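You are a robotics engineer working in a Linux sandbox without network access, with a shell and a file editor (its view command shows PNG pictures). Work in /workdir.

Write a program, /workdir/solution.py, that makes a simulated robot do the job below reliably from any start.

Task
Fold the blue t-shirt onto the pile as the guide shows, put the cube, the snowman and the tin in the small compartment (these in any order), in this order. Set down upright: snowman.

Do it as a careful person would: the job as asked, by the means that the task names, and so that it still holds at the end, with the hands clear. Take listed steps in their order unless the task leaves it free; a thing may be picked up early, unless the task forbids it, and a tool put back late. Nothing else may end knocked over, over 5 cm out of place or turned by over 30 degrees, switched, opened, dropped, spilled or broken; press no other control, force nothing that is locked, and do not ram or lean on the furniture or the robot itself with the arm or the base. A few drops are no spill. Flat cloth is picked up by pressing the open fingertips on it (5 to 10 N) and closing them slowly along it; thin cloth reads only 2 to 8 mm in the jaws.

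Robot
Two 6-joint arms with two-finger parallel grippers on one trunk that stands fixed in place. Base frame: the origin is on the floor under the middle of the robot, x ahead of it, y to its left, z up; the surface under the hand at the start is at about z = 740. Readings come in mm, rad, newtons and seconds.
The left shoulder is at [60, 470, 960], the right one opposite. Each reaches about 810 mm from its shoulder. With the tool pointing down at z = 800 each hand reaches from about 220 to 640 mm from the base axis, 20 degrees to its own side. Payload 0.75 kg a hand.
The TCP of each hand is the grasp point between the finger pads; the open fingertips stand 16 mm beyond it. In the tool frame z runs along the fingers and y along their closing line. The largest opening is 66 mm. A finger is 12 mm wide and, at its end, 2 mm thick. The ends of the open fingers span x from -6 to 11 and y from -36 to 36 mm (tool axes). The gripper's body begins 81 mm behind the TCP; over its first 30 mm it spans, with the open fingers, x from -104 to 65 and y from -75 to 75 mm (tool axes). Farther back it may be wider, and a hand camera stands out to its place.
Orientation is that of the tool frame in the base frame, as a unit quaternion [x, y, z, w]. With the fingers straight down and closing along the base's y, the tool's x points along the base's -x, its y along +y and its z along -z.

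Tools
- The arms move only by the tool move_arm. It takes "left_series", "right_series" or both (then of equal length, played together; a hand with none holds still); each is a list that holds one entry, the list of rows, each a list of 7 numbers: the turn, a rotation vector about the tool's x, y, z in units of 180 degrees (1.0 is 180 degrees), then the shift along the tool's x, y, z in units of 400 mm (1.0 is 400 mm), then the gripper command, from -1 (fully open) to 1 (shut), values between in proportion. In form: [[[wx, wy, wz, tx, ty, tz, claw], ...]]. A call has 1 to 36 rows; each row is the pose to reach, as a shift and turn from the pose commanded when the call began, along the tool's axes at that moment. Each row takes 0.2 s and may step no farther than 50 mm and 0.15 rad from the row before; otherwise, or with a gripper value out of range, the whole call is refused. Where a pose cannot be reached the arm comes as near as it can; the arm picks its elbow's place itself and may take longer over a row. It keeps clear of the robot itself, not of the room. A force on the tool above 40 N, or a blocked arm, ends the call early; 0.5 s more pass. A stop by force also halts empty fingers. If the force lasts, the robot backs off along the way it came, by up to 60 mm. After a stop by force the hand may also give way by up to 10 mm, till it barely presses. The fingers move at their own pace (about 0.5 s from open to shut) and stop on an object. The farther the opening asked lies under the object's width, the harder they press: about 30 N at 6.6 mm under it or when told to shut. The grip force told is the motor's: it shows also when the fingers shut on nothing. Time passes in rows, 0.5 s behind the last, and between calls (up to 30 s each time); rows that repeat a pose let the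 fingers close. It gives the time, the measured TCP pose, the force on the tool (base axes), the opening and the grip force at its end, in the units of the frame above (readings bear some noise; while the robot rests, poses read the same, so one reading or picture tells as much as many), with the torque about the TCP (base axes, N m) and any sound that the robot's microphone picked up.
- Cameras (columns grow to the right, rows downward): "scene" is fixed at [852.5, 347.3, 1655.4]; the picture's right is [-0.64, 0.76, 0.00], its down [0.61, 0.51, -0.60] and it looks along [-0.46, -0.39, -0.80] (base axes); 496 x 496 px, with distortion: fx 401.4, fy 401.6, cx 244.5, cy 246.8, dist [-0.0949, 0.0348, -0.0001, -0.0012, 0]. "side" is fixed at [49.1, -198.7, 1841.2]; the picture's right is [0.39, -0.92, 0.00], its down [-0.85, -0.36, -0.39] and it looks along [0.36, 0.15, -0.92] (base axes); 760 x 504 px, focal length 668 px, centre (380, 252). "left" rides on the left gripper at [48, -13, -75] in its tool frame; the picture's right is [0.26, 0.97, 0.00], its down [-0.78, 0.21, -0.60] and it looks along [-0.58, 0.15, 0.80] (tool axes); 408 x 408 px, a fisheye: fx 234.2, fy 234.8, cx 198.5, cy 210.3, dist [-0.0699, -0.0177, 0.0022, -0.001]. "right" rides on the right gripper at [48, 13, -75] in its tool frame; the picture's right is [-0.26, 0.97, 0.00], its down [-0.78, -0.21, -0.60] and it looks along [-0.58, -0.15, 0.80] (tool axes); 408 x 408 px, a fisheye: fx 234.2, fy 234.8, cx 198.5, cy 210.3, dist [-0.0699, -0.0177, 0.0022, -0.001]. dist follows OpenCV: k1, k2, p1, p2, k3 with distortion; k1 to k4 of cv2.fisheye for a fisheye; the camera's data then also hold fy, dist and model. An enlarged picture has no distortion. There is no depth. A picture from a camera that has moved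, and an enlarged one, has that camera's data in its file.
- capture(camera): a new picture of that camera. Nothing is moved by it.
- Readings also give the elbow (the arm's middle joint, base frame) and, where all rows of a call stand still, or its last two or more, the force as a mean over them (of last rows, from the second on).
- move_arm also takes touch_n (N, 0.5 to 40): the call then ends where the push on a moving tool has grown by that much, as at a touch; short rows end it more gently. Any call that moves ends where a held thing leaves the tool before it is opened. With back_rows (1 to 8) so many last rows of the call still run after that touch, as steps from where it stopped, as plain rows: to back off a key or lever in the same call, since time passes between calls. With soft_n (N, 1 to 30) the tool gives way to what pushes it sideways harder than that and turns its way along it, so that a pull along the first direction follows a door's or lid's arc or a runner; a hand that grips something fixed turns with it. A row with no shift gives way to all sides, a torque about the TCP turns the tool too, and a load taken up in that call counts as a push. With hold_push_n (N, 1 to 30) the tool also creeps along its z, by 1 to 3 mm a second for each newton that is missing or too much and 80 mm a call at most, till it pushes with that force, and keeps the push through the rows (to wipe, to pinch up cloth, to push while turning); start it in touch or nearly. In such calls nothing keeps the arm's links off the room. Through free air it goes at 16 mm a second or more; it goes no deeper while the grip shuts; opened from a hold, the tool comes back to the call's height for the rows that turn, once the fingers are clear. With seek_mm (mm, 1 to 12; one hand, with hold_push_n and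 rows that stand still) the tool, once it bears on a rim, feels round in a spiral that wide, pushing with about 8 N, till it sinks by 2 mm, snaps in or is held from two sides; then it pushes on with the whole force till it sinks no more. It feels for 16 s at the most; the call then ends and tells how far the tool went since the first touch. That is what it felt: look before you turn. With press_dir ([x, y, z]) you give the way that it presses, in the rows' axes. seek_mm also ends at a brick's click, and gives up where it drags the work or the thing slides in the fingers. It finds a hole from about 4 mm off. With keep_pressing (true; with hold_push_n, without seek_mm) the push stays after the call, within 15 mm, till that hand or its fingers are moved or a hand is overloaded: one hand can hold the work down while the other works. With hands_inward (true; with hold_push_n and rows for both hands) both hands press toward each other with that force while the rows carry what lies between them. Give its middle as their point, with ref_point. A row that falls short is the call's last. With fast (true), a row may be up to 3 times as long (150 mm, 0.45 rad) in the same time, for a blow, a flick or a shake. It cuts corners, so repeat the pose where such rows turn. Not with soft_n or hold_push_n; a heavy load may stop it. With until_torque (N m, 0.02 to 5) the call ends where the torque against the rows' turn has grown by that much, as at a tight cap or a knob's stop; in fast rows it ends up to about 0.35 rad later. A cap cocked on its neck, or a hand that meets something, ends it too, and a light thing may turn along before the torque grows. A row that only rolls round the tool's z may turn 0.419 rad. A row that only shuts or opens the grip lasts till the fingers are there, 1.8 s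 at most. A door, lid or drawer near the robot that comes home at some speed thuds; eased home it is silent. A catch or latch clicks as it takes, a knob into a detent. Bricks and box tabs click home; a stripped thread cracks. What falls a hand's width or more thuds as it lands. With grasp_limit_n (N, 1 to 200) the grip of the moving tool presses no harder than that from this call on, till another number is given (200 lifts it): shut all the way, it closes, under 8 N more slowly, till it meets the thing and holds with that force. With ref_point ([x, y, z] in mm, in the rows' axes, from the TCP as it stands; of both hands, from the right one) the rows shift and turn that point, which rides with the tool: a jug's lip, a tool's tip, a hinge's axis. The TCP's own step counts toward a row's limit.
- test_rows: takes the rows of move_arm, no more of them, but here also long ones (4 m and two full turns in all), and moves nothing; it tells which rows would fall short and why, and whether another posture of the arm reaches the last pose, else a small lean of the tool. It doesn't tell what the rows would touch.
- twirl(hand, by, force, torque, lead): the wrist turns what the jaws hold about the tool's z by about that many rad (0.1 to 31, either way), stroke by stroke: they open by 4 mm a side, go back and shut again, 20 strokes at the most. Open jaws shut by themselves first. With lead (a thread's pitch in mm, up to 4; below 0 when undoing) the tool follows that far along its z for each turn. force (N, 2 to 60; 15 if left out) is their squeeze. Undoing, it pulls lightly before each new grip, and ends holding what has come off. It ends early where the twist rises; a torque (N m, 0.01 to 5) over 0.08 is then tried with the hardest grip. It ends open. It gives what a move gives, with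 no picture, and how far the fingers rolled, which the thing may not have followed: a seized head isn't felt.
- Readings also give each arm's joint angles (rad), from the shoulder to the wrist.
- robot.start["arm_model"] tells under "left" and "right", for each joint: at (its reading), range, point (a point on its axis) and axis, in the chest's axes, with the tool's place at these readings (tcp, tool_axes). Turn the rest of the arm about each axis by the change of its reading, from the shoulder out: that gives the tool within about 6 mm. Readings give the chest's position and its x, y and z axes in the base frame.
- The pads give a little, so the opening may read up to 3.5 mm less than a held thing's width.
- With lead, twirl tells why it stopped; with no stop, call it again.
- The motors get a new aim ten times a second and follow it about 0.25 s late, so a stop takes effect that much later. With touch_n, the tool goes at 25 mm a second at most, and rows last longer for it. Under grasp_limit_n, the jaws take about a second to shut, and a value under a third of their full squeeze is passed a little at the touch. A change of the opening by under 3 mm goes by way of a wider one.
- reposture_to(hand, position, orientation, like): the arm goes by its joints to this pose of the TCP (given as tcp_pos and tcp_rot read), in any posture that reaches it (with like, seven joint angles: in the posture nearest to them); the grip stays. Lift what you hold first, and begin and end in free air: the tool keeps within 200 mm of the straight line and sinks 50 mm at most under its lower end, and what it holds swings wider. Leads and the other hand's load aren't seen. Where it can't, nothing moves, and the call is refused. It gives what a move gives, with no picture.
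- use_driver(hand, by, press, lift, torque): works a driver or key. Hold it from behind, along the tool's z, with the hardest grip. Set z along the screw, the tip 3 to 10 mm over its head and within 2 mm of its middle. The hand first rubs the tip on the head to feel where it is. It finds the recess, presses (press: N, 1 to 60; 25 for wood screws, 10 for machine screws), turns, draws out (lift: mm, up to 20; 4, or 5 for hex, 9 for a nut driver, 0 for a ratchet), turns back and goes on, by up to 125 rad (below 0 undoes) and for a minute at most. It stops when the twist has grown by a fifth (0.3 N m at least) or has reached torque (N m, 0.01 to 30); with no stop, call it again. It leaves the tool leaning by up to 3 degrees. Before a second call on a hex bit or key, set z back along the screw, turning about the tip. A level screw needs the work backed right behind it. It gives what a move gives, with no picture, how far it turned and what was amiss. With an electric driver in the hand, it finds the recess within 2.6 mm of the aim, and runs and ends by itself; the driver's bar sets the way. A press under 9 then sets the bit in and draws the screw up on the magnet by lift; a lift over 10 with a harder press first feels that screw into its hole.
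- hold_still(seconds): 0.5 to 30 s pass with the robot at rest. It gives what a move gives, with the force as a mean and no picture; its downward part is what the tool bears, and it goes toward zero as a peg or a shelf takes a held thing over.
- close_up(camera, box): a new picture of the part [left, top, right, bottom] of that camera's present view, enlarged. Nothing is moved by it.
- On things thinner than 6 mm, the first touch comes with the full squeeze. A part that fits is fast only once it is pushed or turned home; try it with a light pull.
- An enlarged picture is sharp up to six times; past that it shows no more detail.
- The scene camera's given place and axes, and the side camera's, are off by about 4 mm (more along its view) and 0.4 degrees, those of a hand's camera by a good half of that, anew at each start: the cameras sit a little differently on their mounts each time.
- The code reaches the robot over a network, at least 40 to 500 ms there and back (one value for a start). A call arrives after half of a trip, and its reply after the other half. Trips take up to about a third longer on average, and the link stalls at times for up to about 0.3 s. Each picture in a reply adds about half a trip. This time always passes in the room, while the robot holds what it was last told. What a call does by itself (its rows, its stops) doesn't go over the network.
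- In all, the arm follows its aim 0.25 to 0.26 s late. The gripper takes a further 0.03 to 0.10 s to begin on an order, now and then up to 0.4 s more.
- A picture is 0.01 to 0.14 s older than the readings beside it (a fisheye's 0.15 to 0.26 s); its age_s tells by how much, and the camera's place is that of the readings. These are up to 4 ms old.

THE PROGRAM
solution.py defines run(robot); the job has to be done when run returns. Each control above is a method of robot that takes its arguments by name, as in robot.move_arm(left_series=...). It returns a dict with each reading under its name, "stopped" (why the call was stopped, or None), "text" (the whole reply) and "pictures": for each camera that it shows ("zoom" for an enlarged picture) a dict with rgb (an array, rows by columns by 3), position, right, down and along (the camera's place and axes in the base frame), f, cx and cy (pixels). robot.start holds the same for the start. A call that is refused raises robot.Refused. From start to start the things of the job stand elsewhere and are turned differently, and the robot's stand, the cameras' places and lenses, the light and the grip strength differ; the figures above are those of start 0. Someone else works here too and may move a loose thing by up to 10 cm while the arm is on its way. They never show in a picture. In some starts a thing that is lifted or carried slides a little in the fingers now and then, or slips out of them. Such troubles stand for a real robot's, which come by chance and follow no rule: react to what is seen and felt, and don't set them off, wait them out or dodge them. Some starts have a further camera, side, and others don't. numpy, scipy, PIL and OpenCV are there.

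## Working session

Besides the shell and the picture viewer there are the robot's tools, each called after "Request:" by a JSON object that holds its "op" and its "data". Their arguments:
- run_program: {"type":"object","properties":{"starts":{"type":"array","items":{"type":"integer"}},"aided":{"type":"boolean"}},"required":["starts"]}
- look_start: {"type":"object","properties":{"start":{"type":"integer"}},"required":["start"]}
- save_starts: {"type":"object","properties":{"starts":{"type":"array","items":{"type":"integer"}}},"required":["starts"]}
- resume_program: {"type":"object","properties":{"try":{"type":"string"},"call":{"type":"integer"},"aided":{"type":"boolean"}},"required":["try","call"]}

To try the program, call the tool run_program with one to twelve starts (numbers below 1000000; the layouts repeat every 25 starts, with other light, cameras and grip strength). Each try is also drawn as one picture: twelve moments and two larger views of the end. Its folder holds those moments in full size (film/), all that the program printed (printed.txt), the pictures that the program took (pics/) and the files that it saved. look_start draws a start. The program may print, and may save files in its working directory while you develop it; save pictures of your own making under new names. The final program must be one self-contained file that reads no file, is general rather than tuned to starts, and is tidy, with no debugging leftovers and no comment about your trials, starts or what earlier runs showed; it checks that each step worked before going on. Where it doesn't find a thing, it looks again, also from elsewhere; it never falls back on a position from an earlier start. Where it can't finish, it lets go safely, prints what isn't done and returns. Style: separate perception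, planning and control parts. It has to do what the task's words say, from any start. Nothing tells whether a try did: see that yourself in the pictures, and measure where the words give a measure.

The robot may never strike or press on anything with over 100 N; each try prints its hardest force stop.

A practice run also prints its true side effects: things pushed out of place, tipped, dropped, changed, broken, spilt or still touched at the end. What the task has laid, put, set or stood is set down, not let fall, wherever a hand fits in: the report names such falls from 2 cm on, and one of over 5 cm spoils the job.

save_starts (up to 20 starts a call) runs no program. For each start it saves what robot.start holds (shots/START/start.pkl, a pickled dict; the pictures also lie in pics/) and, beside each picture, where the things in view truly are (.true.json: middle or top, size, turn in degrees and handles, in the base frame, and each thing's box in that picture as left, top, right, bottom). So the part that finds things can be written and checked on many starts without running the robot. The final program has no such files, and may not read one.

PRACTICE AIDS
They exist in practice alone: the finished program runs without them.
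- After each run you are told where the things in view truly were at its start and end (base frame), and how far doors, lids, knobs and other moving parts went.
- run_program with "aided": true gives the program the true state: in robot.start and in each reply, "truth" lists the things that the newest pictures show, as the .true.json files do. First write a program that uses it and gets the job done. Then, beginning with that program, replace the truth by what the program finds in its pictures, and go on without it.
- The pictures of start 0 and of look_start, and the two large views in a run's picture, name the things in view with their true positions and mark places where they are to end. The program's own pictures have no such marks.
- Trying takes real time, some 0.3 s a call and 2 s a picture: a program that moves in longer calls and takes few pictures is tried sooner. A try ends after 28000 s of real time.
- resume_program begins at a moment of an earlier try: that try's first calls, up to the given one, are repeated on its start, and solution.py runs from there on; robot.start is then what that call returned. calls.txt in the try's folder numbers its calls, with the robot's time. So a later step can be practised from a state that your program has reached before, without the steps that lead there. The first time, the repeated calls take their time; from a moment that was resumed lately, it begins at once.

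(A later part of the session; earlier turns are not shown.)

```bash
cd /workdir; cat src/c_cloth.py src/d_things.py src/g_setup.py src/g_sight.py
```

```text
# ======================================================================================================================
# Perception: cloth
# ======================================================================================================================

def colour_masks(picture):
    """Channels that tell how far each pixel is the blue shirt, the pile's top, and the robot."""
    tint = tints(picture.rgb, 0.8)
    red, yellow = np.moveaxis(tint[..., :2] - picture.wood, -1, 0)
    bare = (np.abs(red) < 0.08) & (np.abs(yellow) < 0.1)
    light = tint[..., 2] - np.percentile(tint[bare, 2] if bare.sum() > 500 else tint[..., 2], 75)
    cool = red < -0.3
    blue = cool & (yellow < 0.46 * red)
    dark = (light < -1.1) & ~cool & (red < 0.55)
    return np.dstack([blue, cool & ~blue, dark]).astype(np.uint8) * 255


def largest(mask):
    count, labels, stats, _ = cv2.connectedComponentsWithStats(mask.astype(np.uint8))
    return labels == 1 + stats[1:, cv2.CC_STAT_AREA].argmax() if count > 1 else mask


def footprint(grid, views, z, channel=0):
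    """Where every view that sees the level z shows this colour."""
    shown, denied = np.zeros(grid.shape, bool), np.zeros(grid.shape, bool)
    points = grid.points(z)
    for picture in [picture for view in views for picture in view]:
        masks, seen = picture.sample(points, colour_masks(picture))
        inside = masks[..., channel] > 127
        shown |= seen & inside
        denied |= seen & ~inside & ~grow(masks[..., 2] > 127, 2)
    return shown & ~denied


def filled(mask):
    contours, _ = cv2.findContours(mask.astype(np.uint8), cv2.RETR_EXTERNAL, cv2.CHAIN_APPROX_NONE)
    return cv2.drawContours(np.zeros(mask.shape, np.uint8), contours, -1, 1, -1) > 0


def evenly(outline):
    """An outline smoothed, running anticlockwise, with one point to the millimetre."""
    line = sum(np.roll(outline, shift, 0) for shift in range(-2, 3)) / 5
    line = line if cv2.contourArea(line.astype(np.float32), True) > 0 else line[::-1]
    run = np.r_[0, np.cumsum(np.linalg.norm(np.diff(line, axis=0), axis=1))]
    return np.array([np.interp(np.arange(0, run[-1]), run, column) for column in line.T]).T


def bends_of(outline):
    """By how many degrees an outline turns at each of its points; above zero at a corner that points outward."""
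    chords = np.roll(outline, -13, 0) - outline
    headings = np.degrees(np.arctan2(chords[:, 1], chords[:, 0]))
    return wrap(headings - np.roll(headings, 13))


class Shape:
    """An outline on the table, as the points inside it, one to the square millimetre, in a frame of its own."""

    def __init__(self, points, frame):
        self.points = points
        self.set_frame(frame)

    def set_frame(self, frame):
        self.frame = frame
        self.u, self.v = frame.local(self.points).T

    def along(self, v):
        """The least and the greatest u on the line v; not numbers where it misses the shape."""
        u = self.u[np.abs(self.v - v) < 1.5]
        return np.array([u.min(), u.max()] if len(u) > 8 else [np.nan, np.nan])

    def across(self, u):
        v = self.v[np.abs(self.u - u) < 1.5]
        return np.array([v.min(), v.max()] if len(v) > 8 else [np.nan, np.nan])

    def centre_on_sides(self, first, last):
        """Lays the u axis midway between the sides, as they run between two values of u. Gives their distance."""
        stations = np.linspace(first, last, 12)
        sides = np.array([self.across(u) for u in stations])
        known = ~np.isnan(sides[:, 0])
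        if known.sum() < 4:
            return 0.0
        slope, offset = np.polyfit(stations[known], sides[known].mean(1), 1)
        self.set_frame(Frame(self.frame.world(0, offset), self.frame.angle + np.degrees(np.arctan(slope))))
        return float(np.median(np.diff(sides[known])))


class Shirt(Shape):
    """The blue shirt. Where its hem shows, `width` is the hem's and the frame runs from its middle into the body."""

    def __init__(self, grid, views, z=TABLE + 4):
        blue = largest(footprint(grid, views, z))
        whole = grow(grow(filled(blue), -2), 2)
        if whole.sum() < 4000:
            raise Trouble("the blue t-shirt is not in sight")
        points = grid.where(whole)
        super().__init__(points, Frame(points.mean(0), 0))
        contours, _ = cv2.findContours(whole.astype(np.uint8), cv2.RETR_EXTERNAL, cv2.CHAIN_APPROX_NONE)
        self.outline = evenly(grid.xy(max(contours, key=len)[:, 0]))
        self.bends = bends_of(self.outline)
        self.print_shows = (whole & ~blue).sum() > 250
        self.width = self.length = None

    def square_end(self, widths, angles, depth=70.0):
        """Looks for an end of the outline that is square and of a width in this range, and sets the frame there."""
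        sparse, best = self.points[::7], (0.965, None)
        for angle in angles:
            u, v = Frame((0, 0), angle).local(sparse).T
            end = np.partition(u, 40)[40]
            band = v[(u > end + 10) & (u < end + depth)]
            low, high = np.percentile(band, [2, 98]) @ np.array([[98, -2], [-2, 98]]) / 96
            fill = 7 * (u < end + depth).sum() / ((high - low) * depth)
            if widths[0] < high - low < widths[1] and fill > best[0]:
                best = fill, Frame(Frame((0, 0), angle).world(end, (low + high) / 2), angle)
        if best[1] is not None:
            self.set_frame(best[1])
            self.length = self.u[np.abs(self.v) < 60].max()
            self.width = self.centre_on_sides(15, 170 if self.length > 290 else depth + 10)
            self.set_frame(Frame(self.frame.world(np.nanmedian([self.along(v)[0] for v in range(-60, 61, 20)]), 0),
                                 self.frame.angle))
            self.length = self.u[np.abs(self.v) < 60].max()
        return best[1] is not None

    def on_outline(self, *indices):
        return self.outline[np.array(indices) % len(self.outline)]

    def is_corner(self, index, least):
        """Whether the outline has a corner there that points outward."""
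        near = np.take(self.bends, index + np.arange(-14, 15), mode="wrap")
        return near[14] >= max(near.max(), least)

    def corners(self, least):
        """Pairs of indices of neighbouring corners."""
        corners = [index for index in np.flatnonzero(self.bends > least) if self.is_corner(index, least)]
        return zip(corners, corners[1:] + [index + len(self.outline) for index in corners[:1]])

    def cuffs(self):
        """The sleeves' ends that lie flat in the outline, as indices of the corner at the underarm and the other."""
        cuffs = []
        for a, b in self.corners(38):
            before, first, second, after = self.on_outline(a - 60, a, b, b + 60)
            if 42 < norm(second - first) < 86 and b - a < 1.14 * norm(second - first):
                flares = np.array([first - before, after - second]) @ unit(second - first)
                if flares.min() < 30 and np.ptp(flares) > 6:
                    cuffs.append((a, b) if flares[0] > flares[1] else (b, a))
        return cuffs

    def collar(self):
        """The indices of the collar's two tips, where the outline shows it between long, sloping shoulders."""
        for a, b in self.corners(22):
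            first, second = self.on_outline(a, b)
            frame = Frame((first + second) / 2, heading(second - first) - 90)
            dips = -frame.local(self.on_outline(*range(a, b)))[:, 0]
            hollow = 60 < norm(second - first) < 100 and 5 < dips.max() < 26 and dips.mean() > 0.5 * dips.max()
            tops = [frame.local(self.on_outline(*(tip + side * np.array([0, 60, 110])))) * (-1, side)
                    for tip, side in ((a, -1), (b, 1))]
            slopes = np.array([[90 - heading(run) for run in np.diff(top, axis=0)] for top in tops])
            if hollow and (slopes > (3, -25)).all() and (slopes < (55, 65)).all():
                return a, b
        return None

    def straight_run(self, index, sense, most, least=20):
        """How far the outline runs on from a corner before it bends again, and that bend."""
        bends = np.take(self.bends, index + sense * np.arange(least, most + 12), mode="wrap")
        first = int(np.argmax(np.r_[(bends < -20) | (bends > 36), True]))
        if first >= most - least:
            return most, 0.0
        sharpest = first + np.abs(bends[first:first + 12]).argmax()
        return least + sharpest, bends[sharpest]

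    def sleeve(self, side):
        """The points, as u and v, of what lies beyond the body on its left (1) or right (-1) side."""
        beyond = (side * self.v > self.width / 2 + 10) & (self.u > 60)
        return np.c_[self.u[beyond], self.v[beyond]]

    def sleeve_step(self, side):
        """With the shoulders folded down over the body: how far a sleeve's underside sticks out past its top edge."""
        tops = np.array([self.along(side * (self.width / 2 + out))[0] for out in range(7, 62, 2)])
        tops = tops[~np.isnan(tops)]
        return (np.maximum.accumulate(tops) - tops).max() if len(tops) >= 15 else np.inf

    def tips(self):
        """The corners that stick out of the outline, the farthest first, each with the way into the cloth."""
        sparse = self.points[::3]
        hull = cv2.convexHull(sparse.astype(np.float32))[:, 0]
        tips = []
        for point in hull[np.argsort(-np.linalg.norm(hull - sparse.mean(0), axis=1))]:
            if all(norm(point - other) > 55 for other, _ in tips):
                tips.append((point, self.inward(point)))
        return tips

    def inward(self, point):
        return unit(self.points[np.linalg.norm(self.points - point, axis=1) < 35].mean(0) - point)

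# ======================================================================================================================
# Perception: the hamper and its pile
# ======================================================================================================================

def pile_place(pictures, grid, with_shirt):
    """Roughly where the pile's top is."""
    top = footprint(grid, [pictures], Hamper.PILE_TOP, 1)
    if with_shirt:
        top |= footprint(grid, [pictures], Hamper.PILE_TOP, 0)
    top = filled(largest(grow(top, -4 / grid.pitch)))
    if top.sum() * grid.pitch ** 2 < 6000:
        raise Trouble("the pile is not in sight")
    return grid.where(top).mean(0)


class Hamper(Frame):
    """The hamper as seen from above. Its frame runs from its middle toward the small compartment."""

    LENGTH, WIDTH, FLOOR, RIM, PILE_TOP = 320.0, 220.0, TABLE + 4, TABLE + 24, TABLE + 44
    DIVIDER, COMPARTMENT, PILE = 70.0, 114.0, -48.0

    def __init__(self, pictures, pile):
        grid, levels = Grid.around(pile, 260), []
        for z in (self.RIM, TABLE):
            image, seen = grid.view(pictures, z)
            red, _, light = np.moveaxis(tints(image), -1, 0)
            hidden = ~seen | grow(grow(light < np.median(light[seen]) - 1.2, -3), 6)
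            levels.append(np.where(hidden, np.nan, light - 2 * np.abs(red - pictures[0].wood[0])))
        rim, normals = self.rim(8.0)

        def contrast(pose, depth):
            """How much more the outside is like the table than the inside. A wall that shows ends on the table."""
            frame = Frame(pose[:2], pose[2])
            shows = ((frame.local(pictures[0].position) - rim) * normals).sum(1) > 0
            points = frame.world(*(rim + np.multiply.outer([depth, -depth, -depth - 4], normals)).transpose(2, 0, 1))
            outside, *inside = np.where(shows, *[grid.value(level, points) for level in levels[::-1]])
            return np.nan_to_num(np.clip(outside - np.mean(inside, 0), -0.15, 0.35)).mean()

        poses = [(*Frame(pile, angle).world(u - self.PILE, v), angle)
                 for angle in range(0, 360, 3) for u in (-16, -8, 0, 8, 16) for v in (-16, -8, 0, 8, 16)]
        best = np.array(max(poses, key=lambda pose: contrast(pose, 7.0)))
        for step, depth in ((2.0, 4.0), (1.0, 2.0), (0.4, 1.5)):
            poses = best + (np.array(list(np.ndindex(7, 7, 7))) - 3) * (step, step, step / 3)
            best = max(poses, key=lambda pose: contrast(pose, depth))
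        self.contrast = contrast(best, 2.0)
        if self.contrast < 0.1:
            raise Trouble("the hamper's rim is not in sight")
        super().__init__(best[:2], best[2])

    @classmethod
    def rim(cls, pitch):
        """Points along the rim, as u and v, and the way out at each."""
        half, points, normals = np.array([cls.LENGTH, cls.WIDTH]) / 2, [], []
        for normal in np.array([(1, 0), (0, 1), (-1, 0), (0, -1)]):
            reach = np.abs(left_of(normal)) @ half
            for along in np.arange(-reach, reach, pitch):
                points.append(normal * half + along * left_of(normal))
                normals.append(normal)
        return np.array(points), np.array(normals)


class Folded(Shape):
    """A folded garment's outline. Its frame runs from the middle of its bounds toward the collar."""

    def __init__(self, points, angle):
        super().__init__(points, Frame(points.mean(0), angle))
        self.centre_on_sides(self.u.min() + 25, self.u.max() - 45)
        low, high = np.percentile(self.u, [0.3, 99.9])
        self.set_frame(Frame(self.frame.world((low + high) / 2, 0), self.frame.angle))
        self.length, self.width = high - low, float(np.ptp(np.percentile(self.v, [0.5, 99.5])))


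def pile_on(hamper, pictures):
    grid = Grid.around(hamper.world(Hamper.PILE, 0), 140)
    return Folded(grid.where(filled(largest(footprint(grid, [pictures], Hamper.PILE_TOP - 8, 1)))), hamper.angle)


# ======================================================================================================================
# Perception: the table's edge, the guide and the small things
# ======================================================================================================================

def table_edge(pictures):
    """The x of the table's near edge: where, toward the robot, the light first falls off across a whole row."""
    grid, drops = Grid((165, 400), (-200, 200)), []
    for picture in pictures:
        image, seen = grid.view([picture], TABLE)
        light = np.log(image[..., 0] + 5.0)
        drops.append(np.where(seen[:-5] & seen[5:], light[:-5] - light[5:], np.nan))
    drops = np.hstack(drops)
    shares = (drops > 0.25).sum(1) / np.maximum((~np.isnan(drops)).sum(1), 100)
    return grid.corner[0] - (shares > min(0.6, 0.9 * shares.max())).argmax() - 4


def paint_marks(picture, distance):
    """Channels for fine blue print, blue spots smaller than a garment, and what is paler or yellower than the table."""
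    tint, scale = tints(picture.rgb, 0.7), picture.focal[0] / distance
    red, yellow = np.moveaxis(tint[..., :2] - picture.wood, -1, 0)
    light = tint[..., 2] - np.percentile(tint[..., 2], 70)
    blue = np.clip((0.55 * yellow - red - 0.04) / 0.22, 0, 1) * (light > -2.2)
    pale = np.clip((-yellow - 0.04) / 0.14, 0, 1) * np.clip(3 * (light + 1.0), 0, 1) * (1 - blue)
    warm = np.clip((yellow - 0.02) / 0.06, 0, 1) * (light > -1.2)
    deep = np.clip((-red - 0.19) / 0.12, 0, 1) * (light > -2.2)
    solid = grow(grow(deep > 0.6, -6 * scale), 6 * scale)
    _, labels, stats, _ = cv2.connectedComponentsWithStats(solid.astype(np.uint8))
    large = stats[:, cv2.CC_STAT_AREA] > 1900 * scale ** 2
    large[np.r_[labels[0], labels[-1], labels[:, 0], labels[:, -1]]] = True
    cloth = grow(solid & large[labels], 8 * scale)
    solid = grow(solid, 4 * scale)
    marks = np.dstack([blue * ~solid, deep * solid, pale * (1 - deep), warm]) * ~cloth[..., None]
    return marks.astype(np.float32)


class Guide(Frame):
    """The folding guide, a board that leans back. Its frame runs from the middle of its foot to the back."""

    WIDTH, HEIGHT, SLOPE = 420.0, 265.0, 0.5

    def __init__(self, pictures):
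        grid = Grid((480, 900), (-450, 420), 2.0)
        white = np.zeros(grid.shape, bool)
        for picture in pictures:
            marks, seen = picture.sample(grid.points(TABLE + 2), paint_marks(picture, 600))
            white |= seen & (marks[..., 2] > 0.6)
        white = largest(grow(white, -2))
        if white.sum() < 1500:
            raise Trouble("the folding guide is not in sight")
        hull = cv2.convexHull(grid.where(grow(white, 2)).astype(np.float32))[:, 0]
        sides = [(a, b) for a, b in zip(hull, np.roll(hull, -1, 0)) if abs(wrap(heading(b - a) + 90)) < 35]
        a, b = max(sides, key=lambda side: norm(side[1] - side[0]))
        super().__init__(a, heading(b - a) + 90)
        u, v = self.local(hull).T
        self.origin = self.world(0, v[u < 10].max() - self.WIDTH / 2)

    def room(self, centres, radii):
        """How far these balls stay off the board."""
        u, v = np.moveaxis(self.local(centres), -1, 0)
        height = centres[..., 2] - TABLE
        before = (self.SLOPE * height - u) / np.hypot(1, self.SLOPE)
        return (np.max([before, np.abs(v) - self.WIDTH / 2, height - self.HEIGHT], 0) - radii).min(-1)


def rings(centre, radii, axes=np.eye(3)[:2], square=False, lace=0.0, spot=0.0, pale=0.0, warm=0.0):
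    """Sample points on circles or squares, as rows of: the point, the way its face looks, and a weight for each mark."""
    count = 24 if square else 14
    angles = np.radians((np.arange(count * len(radii)) + 0.5) * 360 * (1 + (not square) * 0.382 / count) / count)
    ways = np.c_[np.cos(angles), np.sin(angles)]
    ways /= np.abs(ways).max(1, keepdims=True) if square else 1
    points = np.repeat(radii, count)[:, None] * ways @ axes + centre
    weights = np.array([lace, spot, pale, warm]) / len(points)
    return np.c_[points, np.tile([*np.cross(*axes), *weights], (len(points), 1))]


def cube_face(normal, along):
    axes, centre = np.array([along, np.cross(normal, along)], float), 18 * (UP + normal)
    return np.r_[rings(centre, [2.0, 6.0, 9.5, 12.0], axes, lace=1.5), rings(centre, [17.0], axes, True, lace=-1.5)]


def snowflake(centre):
    """Its six arms, and the gaps between them."""
    return np.array([[*(centre + radius * at(direction(angle), 0)), *UP, -0.02 if angle % 60 else 0.02, 0, 0, 0]
                     for angle in range(0, 360, 30) for radius in (8.0, 10.5, 13.0)])


class Kind:
    """A small thing: its width, its height, the height to hold it at, and the pattern that it shows from above."""

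    def __init__(self, name, width, height, waist, least, pattern, square=False):
        self.name, self.width, self.height, self.waist = name, width, height, waist
        self.least, self.pattern, self.square = least, np.vstack(pattern), square


SNOWMAN = Kind("snowman", 40.0, 62.0, 21.0, 0.7,
               [rings(54 * UP, [3.0, 7.0, 10.5], spot=0.8), rings(54 * UP, [16.0, 21.0], spot=-1.2),
                rings(19 * UP, [12.0, 17.0], spot=0.4, pale=0.4), rings(19 * UP, [25.0], pale=-0.3)])
TIN = Kind("tin", 50.0, 24.0, 20.0, 0.55, [rings(24 * UP, [6.0, 13.0, 18.0, 22.0], lace=0.7, spot=-1.0, pale=1.0),
                                           rings(24 * UP, [27.0, 31.0], spot=-1.5, pale=-1.0)])
CUBE = Kind("cube", 36.0, 36.0, 23.0, 0.45,
            [cube_face(UP, (1, 0, 0)), *[cube_face(at(direction(a), 0), UP) for a in range(0, 360, 90)],
             snowflake(36 * UP), rings(36 * UP, [8.0, 20.0], spot=-1.5, pale=-0.8), rings(10 * UP, [42.0], lace=-1.0),
             rings(36 * UP, [14.5, 16.5], square=True, warm=0.5), rings(36 * UP, [19.5, 21.5], square=True, warm=-0.5)],
            square=True)
KINDS = (TIN, CUBE, SNOWMAN)


class Thing:
    """A small thing at that of the given places where a picture shows it best, standing on the level `floor`."""

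    def __init__(self, kind, picture, places, floor=TABLE):
        self.kind, self.floor, self.picture = kind, floor, picture
        self.marks = paint_marks(picture, norm(at(places.mean(0), floor + 30) - picture.position))
        self.xy, self.angle, self.score = self.best_fit(kind.pattern[kind.pattern[:, 5] > 0.5], places, [0.0])
        for pitch, turns in ((1.5, np.arange(0, 180, 7.5)), (0.5, np.arange(-6, 7, 2.0))):
            places = self.xy + pitch * (np.array(list(np.ndindex(9, 9))) - 4)
            self.xy, self.angle, self.score = self.best_fit(kind.pattern, places,
                                                            self.angle + turns if kind.square else [0.0])
        self.found = self.score > kind.least

    def best_fit(self, pattern, places, angles):
        fits = []
        for angle in angles:
            spin = turn(np.radians(angle) * UP).T
            bases = np.c_[places, np.full(len(places), self.floor)]
            marks, seen = self.picture.sample(bases[:, None] + pattern[:, :3] @ spin, self.marks)
            facing = np.clip(unit(self.picture.position - bases) @ (pattern[:, 3:6] @ spin).T, 0, 1)
            facing[:, pattern[:, 5] > 0.5] = 1
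            scores = ((marks * pattern[:, 6:]).sum(-1) * facing).sum(1) - 2 * (~seen).mean(1)
            fits.append((places[scores.argmax()], angle, scores.max()))
        return max(fits, key=lambda fit: fit[2])

    @property
    def waist(self):
        return at(self.xy, self.floor + self.kind.waist)
# ======================================================================================================================
# The job: getting to know the table and the arms
# ======================================================================================================================

def table_points(x_range, y_range, pitch):
    return Grid(x_range, y_range, pitch).points(TABLE).reshape(-1, 3)


def rest(rig, hand):
    """Takes a hand out of the scene camera's view of the work."""
    work = table_points((250, 700), (-550, 450), 40)
    rig.swing(hand, *rest_pose(rig.arms[hand].chain, hand, rig.scene.position, work))


def map_table(rig):
    for hand in HANDS:
        rest(rig, hand)
    pictures = rig.scene_pictures(table_points((180, 820), (-620, 680), 20), 110)
    rig.table.add(pictures)
    rig.learn_wood("scene", pictures)
    return pictures


def calibrate(rig, hand):
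    """Shows the hand's camera the table from varied poses, and learns from that how the arm's readings are off."""
    arm = rig.arms[hand]
    poses = calibration_poses(arm.chain, hand)
    rig.swing(hand, poses[0][0] + 50 * UP, poses[0][1])
    pictures = []
    for position, rotation in poses:
        rig.move(**{hand: Step(position, rotation)})
        rig.wait()
        first = len(arm.calibration.sightings) < 2
        pictures.append(rig.hand_picture(hand))
        sighting = rig.table.locate(pictures[-1], (35, 12, 4) if first else (10, 4))
        if sighting:
            arm.calibration.learn(arm.q, *sighting)
            arm.position, arm.rotation = arm.calibration.pose(arm.aim_q)
    rig.learn_wood(hand, pictures)
    if len(arm.calibration.sightings) < 4:
        raise Trouble(f"the {hand} hand's camera does not find its place over the table")


def hand_views(rig, hand, points, tiles=(1, 1)):
    """Enlarged pictures from a hand at rest, in columns and rows, that cover these points as far as it sees them."""
    whole = rig.hand_cameras[hand]
    whole.position, whole.axes = rig.arms[hand].calibration.camera(rig.arms[hand].q)
    size, overlap = np.array(whole.rgb.shape[1::-1]), 3 if tiles[1] == 1 else 16
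    pixels = np.clip(whole.project(points), 8, size - 8)
    low, span = pixels.min(0), np.ptp(pixels, axis=0) / tiles
    boxes = [np.r_[np.maximum(low + cell * span - overlap, 0), np.minimum(low + (cell + 1) * span + overlap, size)]
             for cell in map(np.array, np.ndindex(*tiles))]
    return [rig.hand_picture(hand, [int(v) for v in box]) for box in boxes]


def look_down(rig, centre, radius, height=420.0, hands=HANDS, tiles=(1, 1)):
    """Empty hands look down at a part of the table. Gives each one's pictures."""
    closest = 170 if len(hands) > 1 else 0
    poses = {hand: view_pose(rig.arms[hand].chain, centre, height, closest, rig.guide) for hand in hands}
    for hand, arm in rig.arms.items():
        if hand not in hands and arm.least_gap is None and SIDE[hand] * arm.position[1] < 300:
            stand_by(rig, hand)
    rig.travel(**{hand: Step(*pose, OPEN) for hand, pose in poses.items()})
    for hand in hands:
        if not rig.arms[hand].synced:
            rig.swing(hand, *poses[hand])
    rig.wait()
    ring = np.array([at(centre[:2] + radius * direction(a), TABLE) for a in range(0, 360, 20)])
    return [hand_views(rig, hand, ring, tiles) for hand in hands]
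class Sight:
    """Looks at things with the hands' cameras, and keeps where they were last seen."""

    def __init__(self, rig):
        self.rig, self.things, self.hamper, self.shirt = rig, {}, None, None
        views = look_down(rig, np.array([420.0, 0.0]), 300, 430)
        self.edge = table_edge(views[0] + views[1])
        rig.guide = Guide(look_down(rig, np.array([600.0, -40.0]), 280, 400, ("left",))[0])
        offset = np.mean([arm.calibration.x[9] for arm in rig.arms.values()])
        self.near = max(270 + offset, min(self.edge + 10, 322 + offset))
        self.middle = np.array([self.near + 170, 0.0])

    def obstacles(self, but=None):
        things = [thing for kind, thing in self.things.items() if kind is not but]
        return Obstacles(self.rig.guide, things, self.shirt, self.hamper)

    def see_shirt(self, z=TABLE + 4):
        for shift in ((0, 0), (0, -170), (0, 170), (-120, 0)):
            centre = self.middle + shift
            try:
                views = look_down(self.rig, centre, 290, 430, HANDS, (2, 1))
                self.shirt = Shirt(Grid.around(centre, 290), views, z)
                return self.shirt
            except Trouble as trouble:
                last = trouble
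        raise last

    def see_hamper(self, expected=None, with_shirt=False):
        """Looks with the right hand, till the hamper is seen from right above it."""
        first = self.hamper.origin if expected is None else np.array(expected[:2], float)
        places = [first + shift for shift in ((0, 0), (0, 0), (0, -130), (0, 130), (90, 0), (-90, 0))]
        for centre in places:
            pictures = look_down(self.rig, centre, 225, 400, ("right",))[0]
            try:
                pile = pile_place(pictures, Grid.around(centre, 260, 2.0), with_shirt)
                places[1][:] = pile
                hamper = Hamper(pictures, pile)
            except Trouble:
                continue
            if norm(hamper.origin - centre) < 45 or centre is not places[0]:
                self.hamper, self.hamper_pictures = hamper, pictures
                return hamper
            places[1][:] = hamper.origin
        raise Trouble("the hamper is not in sight")

    def best_sighting(self, kind, pictures, centre, radius, floor=TABLE, skip=()):
        grid = Grid.around(centre, radius, 4.0)
        places = grid.points(floor)
        keep = (places[..., 0] > self.edge) & (self.rig.guide.room(places[..., None, :], np.zeros(1)) > 10)
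        for point in skip:
            keep &= np.linalg.norm(places[..., :2] - point, axis=-1) > 45
        keep[0, 0] = True
        return max((Thing(kind, picture, places[keep][:, :2], floor) for picture in pictures),
                   key=lambda thing: thing.score)

    def see_closely(self, kinds, centre, floor=TABLE):
        """Looks with the left hand from close above, for one of these kinds of things. Gives the thing, or None."""
        for _ in range(3):
            pictures = look_down(self.rig, centre, 85, 250, ("left",))[0]
            thing = max((self.best_sighting(kind, pictures, centre, 45, floor) for kind in kinds),
                        key=lambda thing: thing.score / thing.kind.least)
            if norm(thing.xy - centre) < 30 or thing.score < 0.6 * thing.kind.least:
                break
            centre = thing.xy
        if not thing.found:
            return None
        self.things[thing.kind] = thing
        return thing

    def search(self, kinds, first=()):
        """Looks over the table from one place after another, and closely at what might be one of these things."""
        missing = list(kinds)
        shifts = ((20, 220), (-70, 60), (60, 420), (130, 80), (-90, 330), (0, -120), (0, 560))
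        for centre in [*first, *(self.middle + shifts)]:
            pictures = look_down(self.rig, centre, 250, 400, ("left",), (2, 2))[0]
            checked = [thing.xy for kind, thing in self.things.items() if kind not in missing]
            for _ in range(5):
                guess = max((self.best_sighting(kind, pictures, centre, 230, skip=checked) for kind in KINDS),
                            key=lambda thing: thing.score)
                if guess.score < 0.22:
                    break
                thing = self.see_closely(KINDS, guess.xy)
                checked.append(guess.xy)
                missing = [kind for kind in missing if not thing or kind is not thing.kind]
                if not missing:
                    return
        raise Trouble(f"the {missing[0].name} is not in sight")

    def see_thing(self, kind):
        last = self.things[kind]
        if not self.see_closely([kind], last.xy, last.floor):
            self.search([kind], [last.xy])
        return self.things[kind]
```

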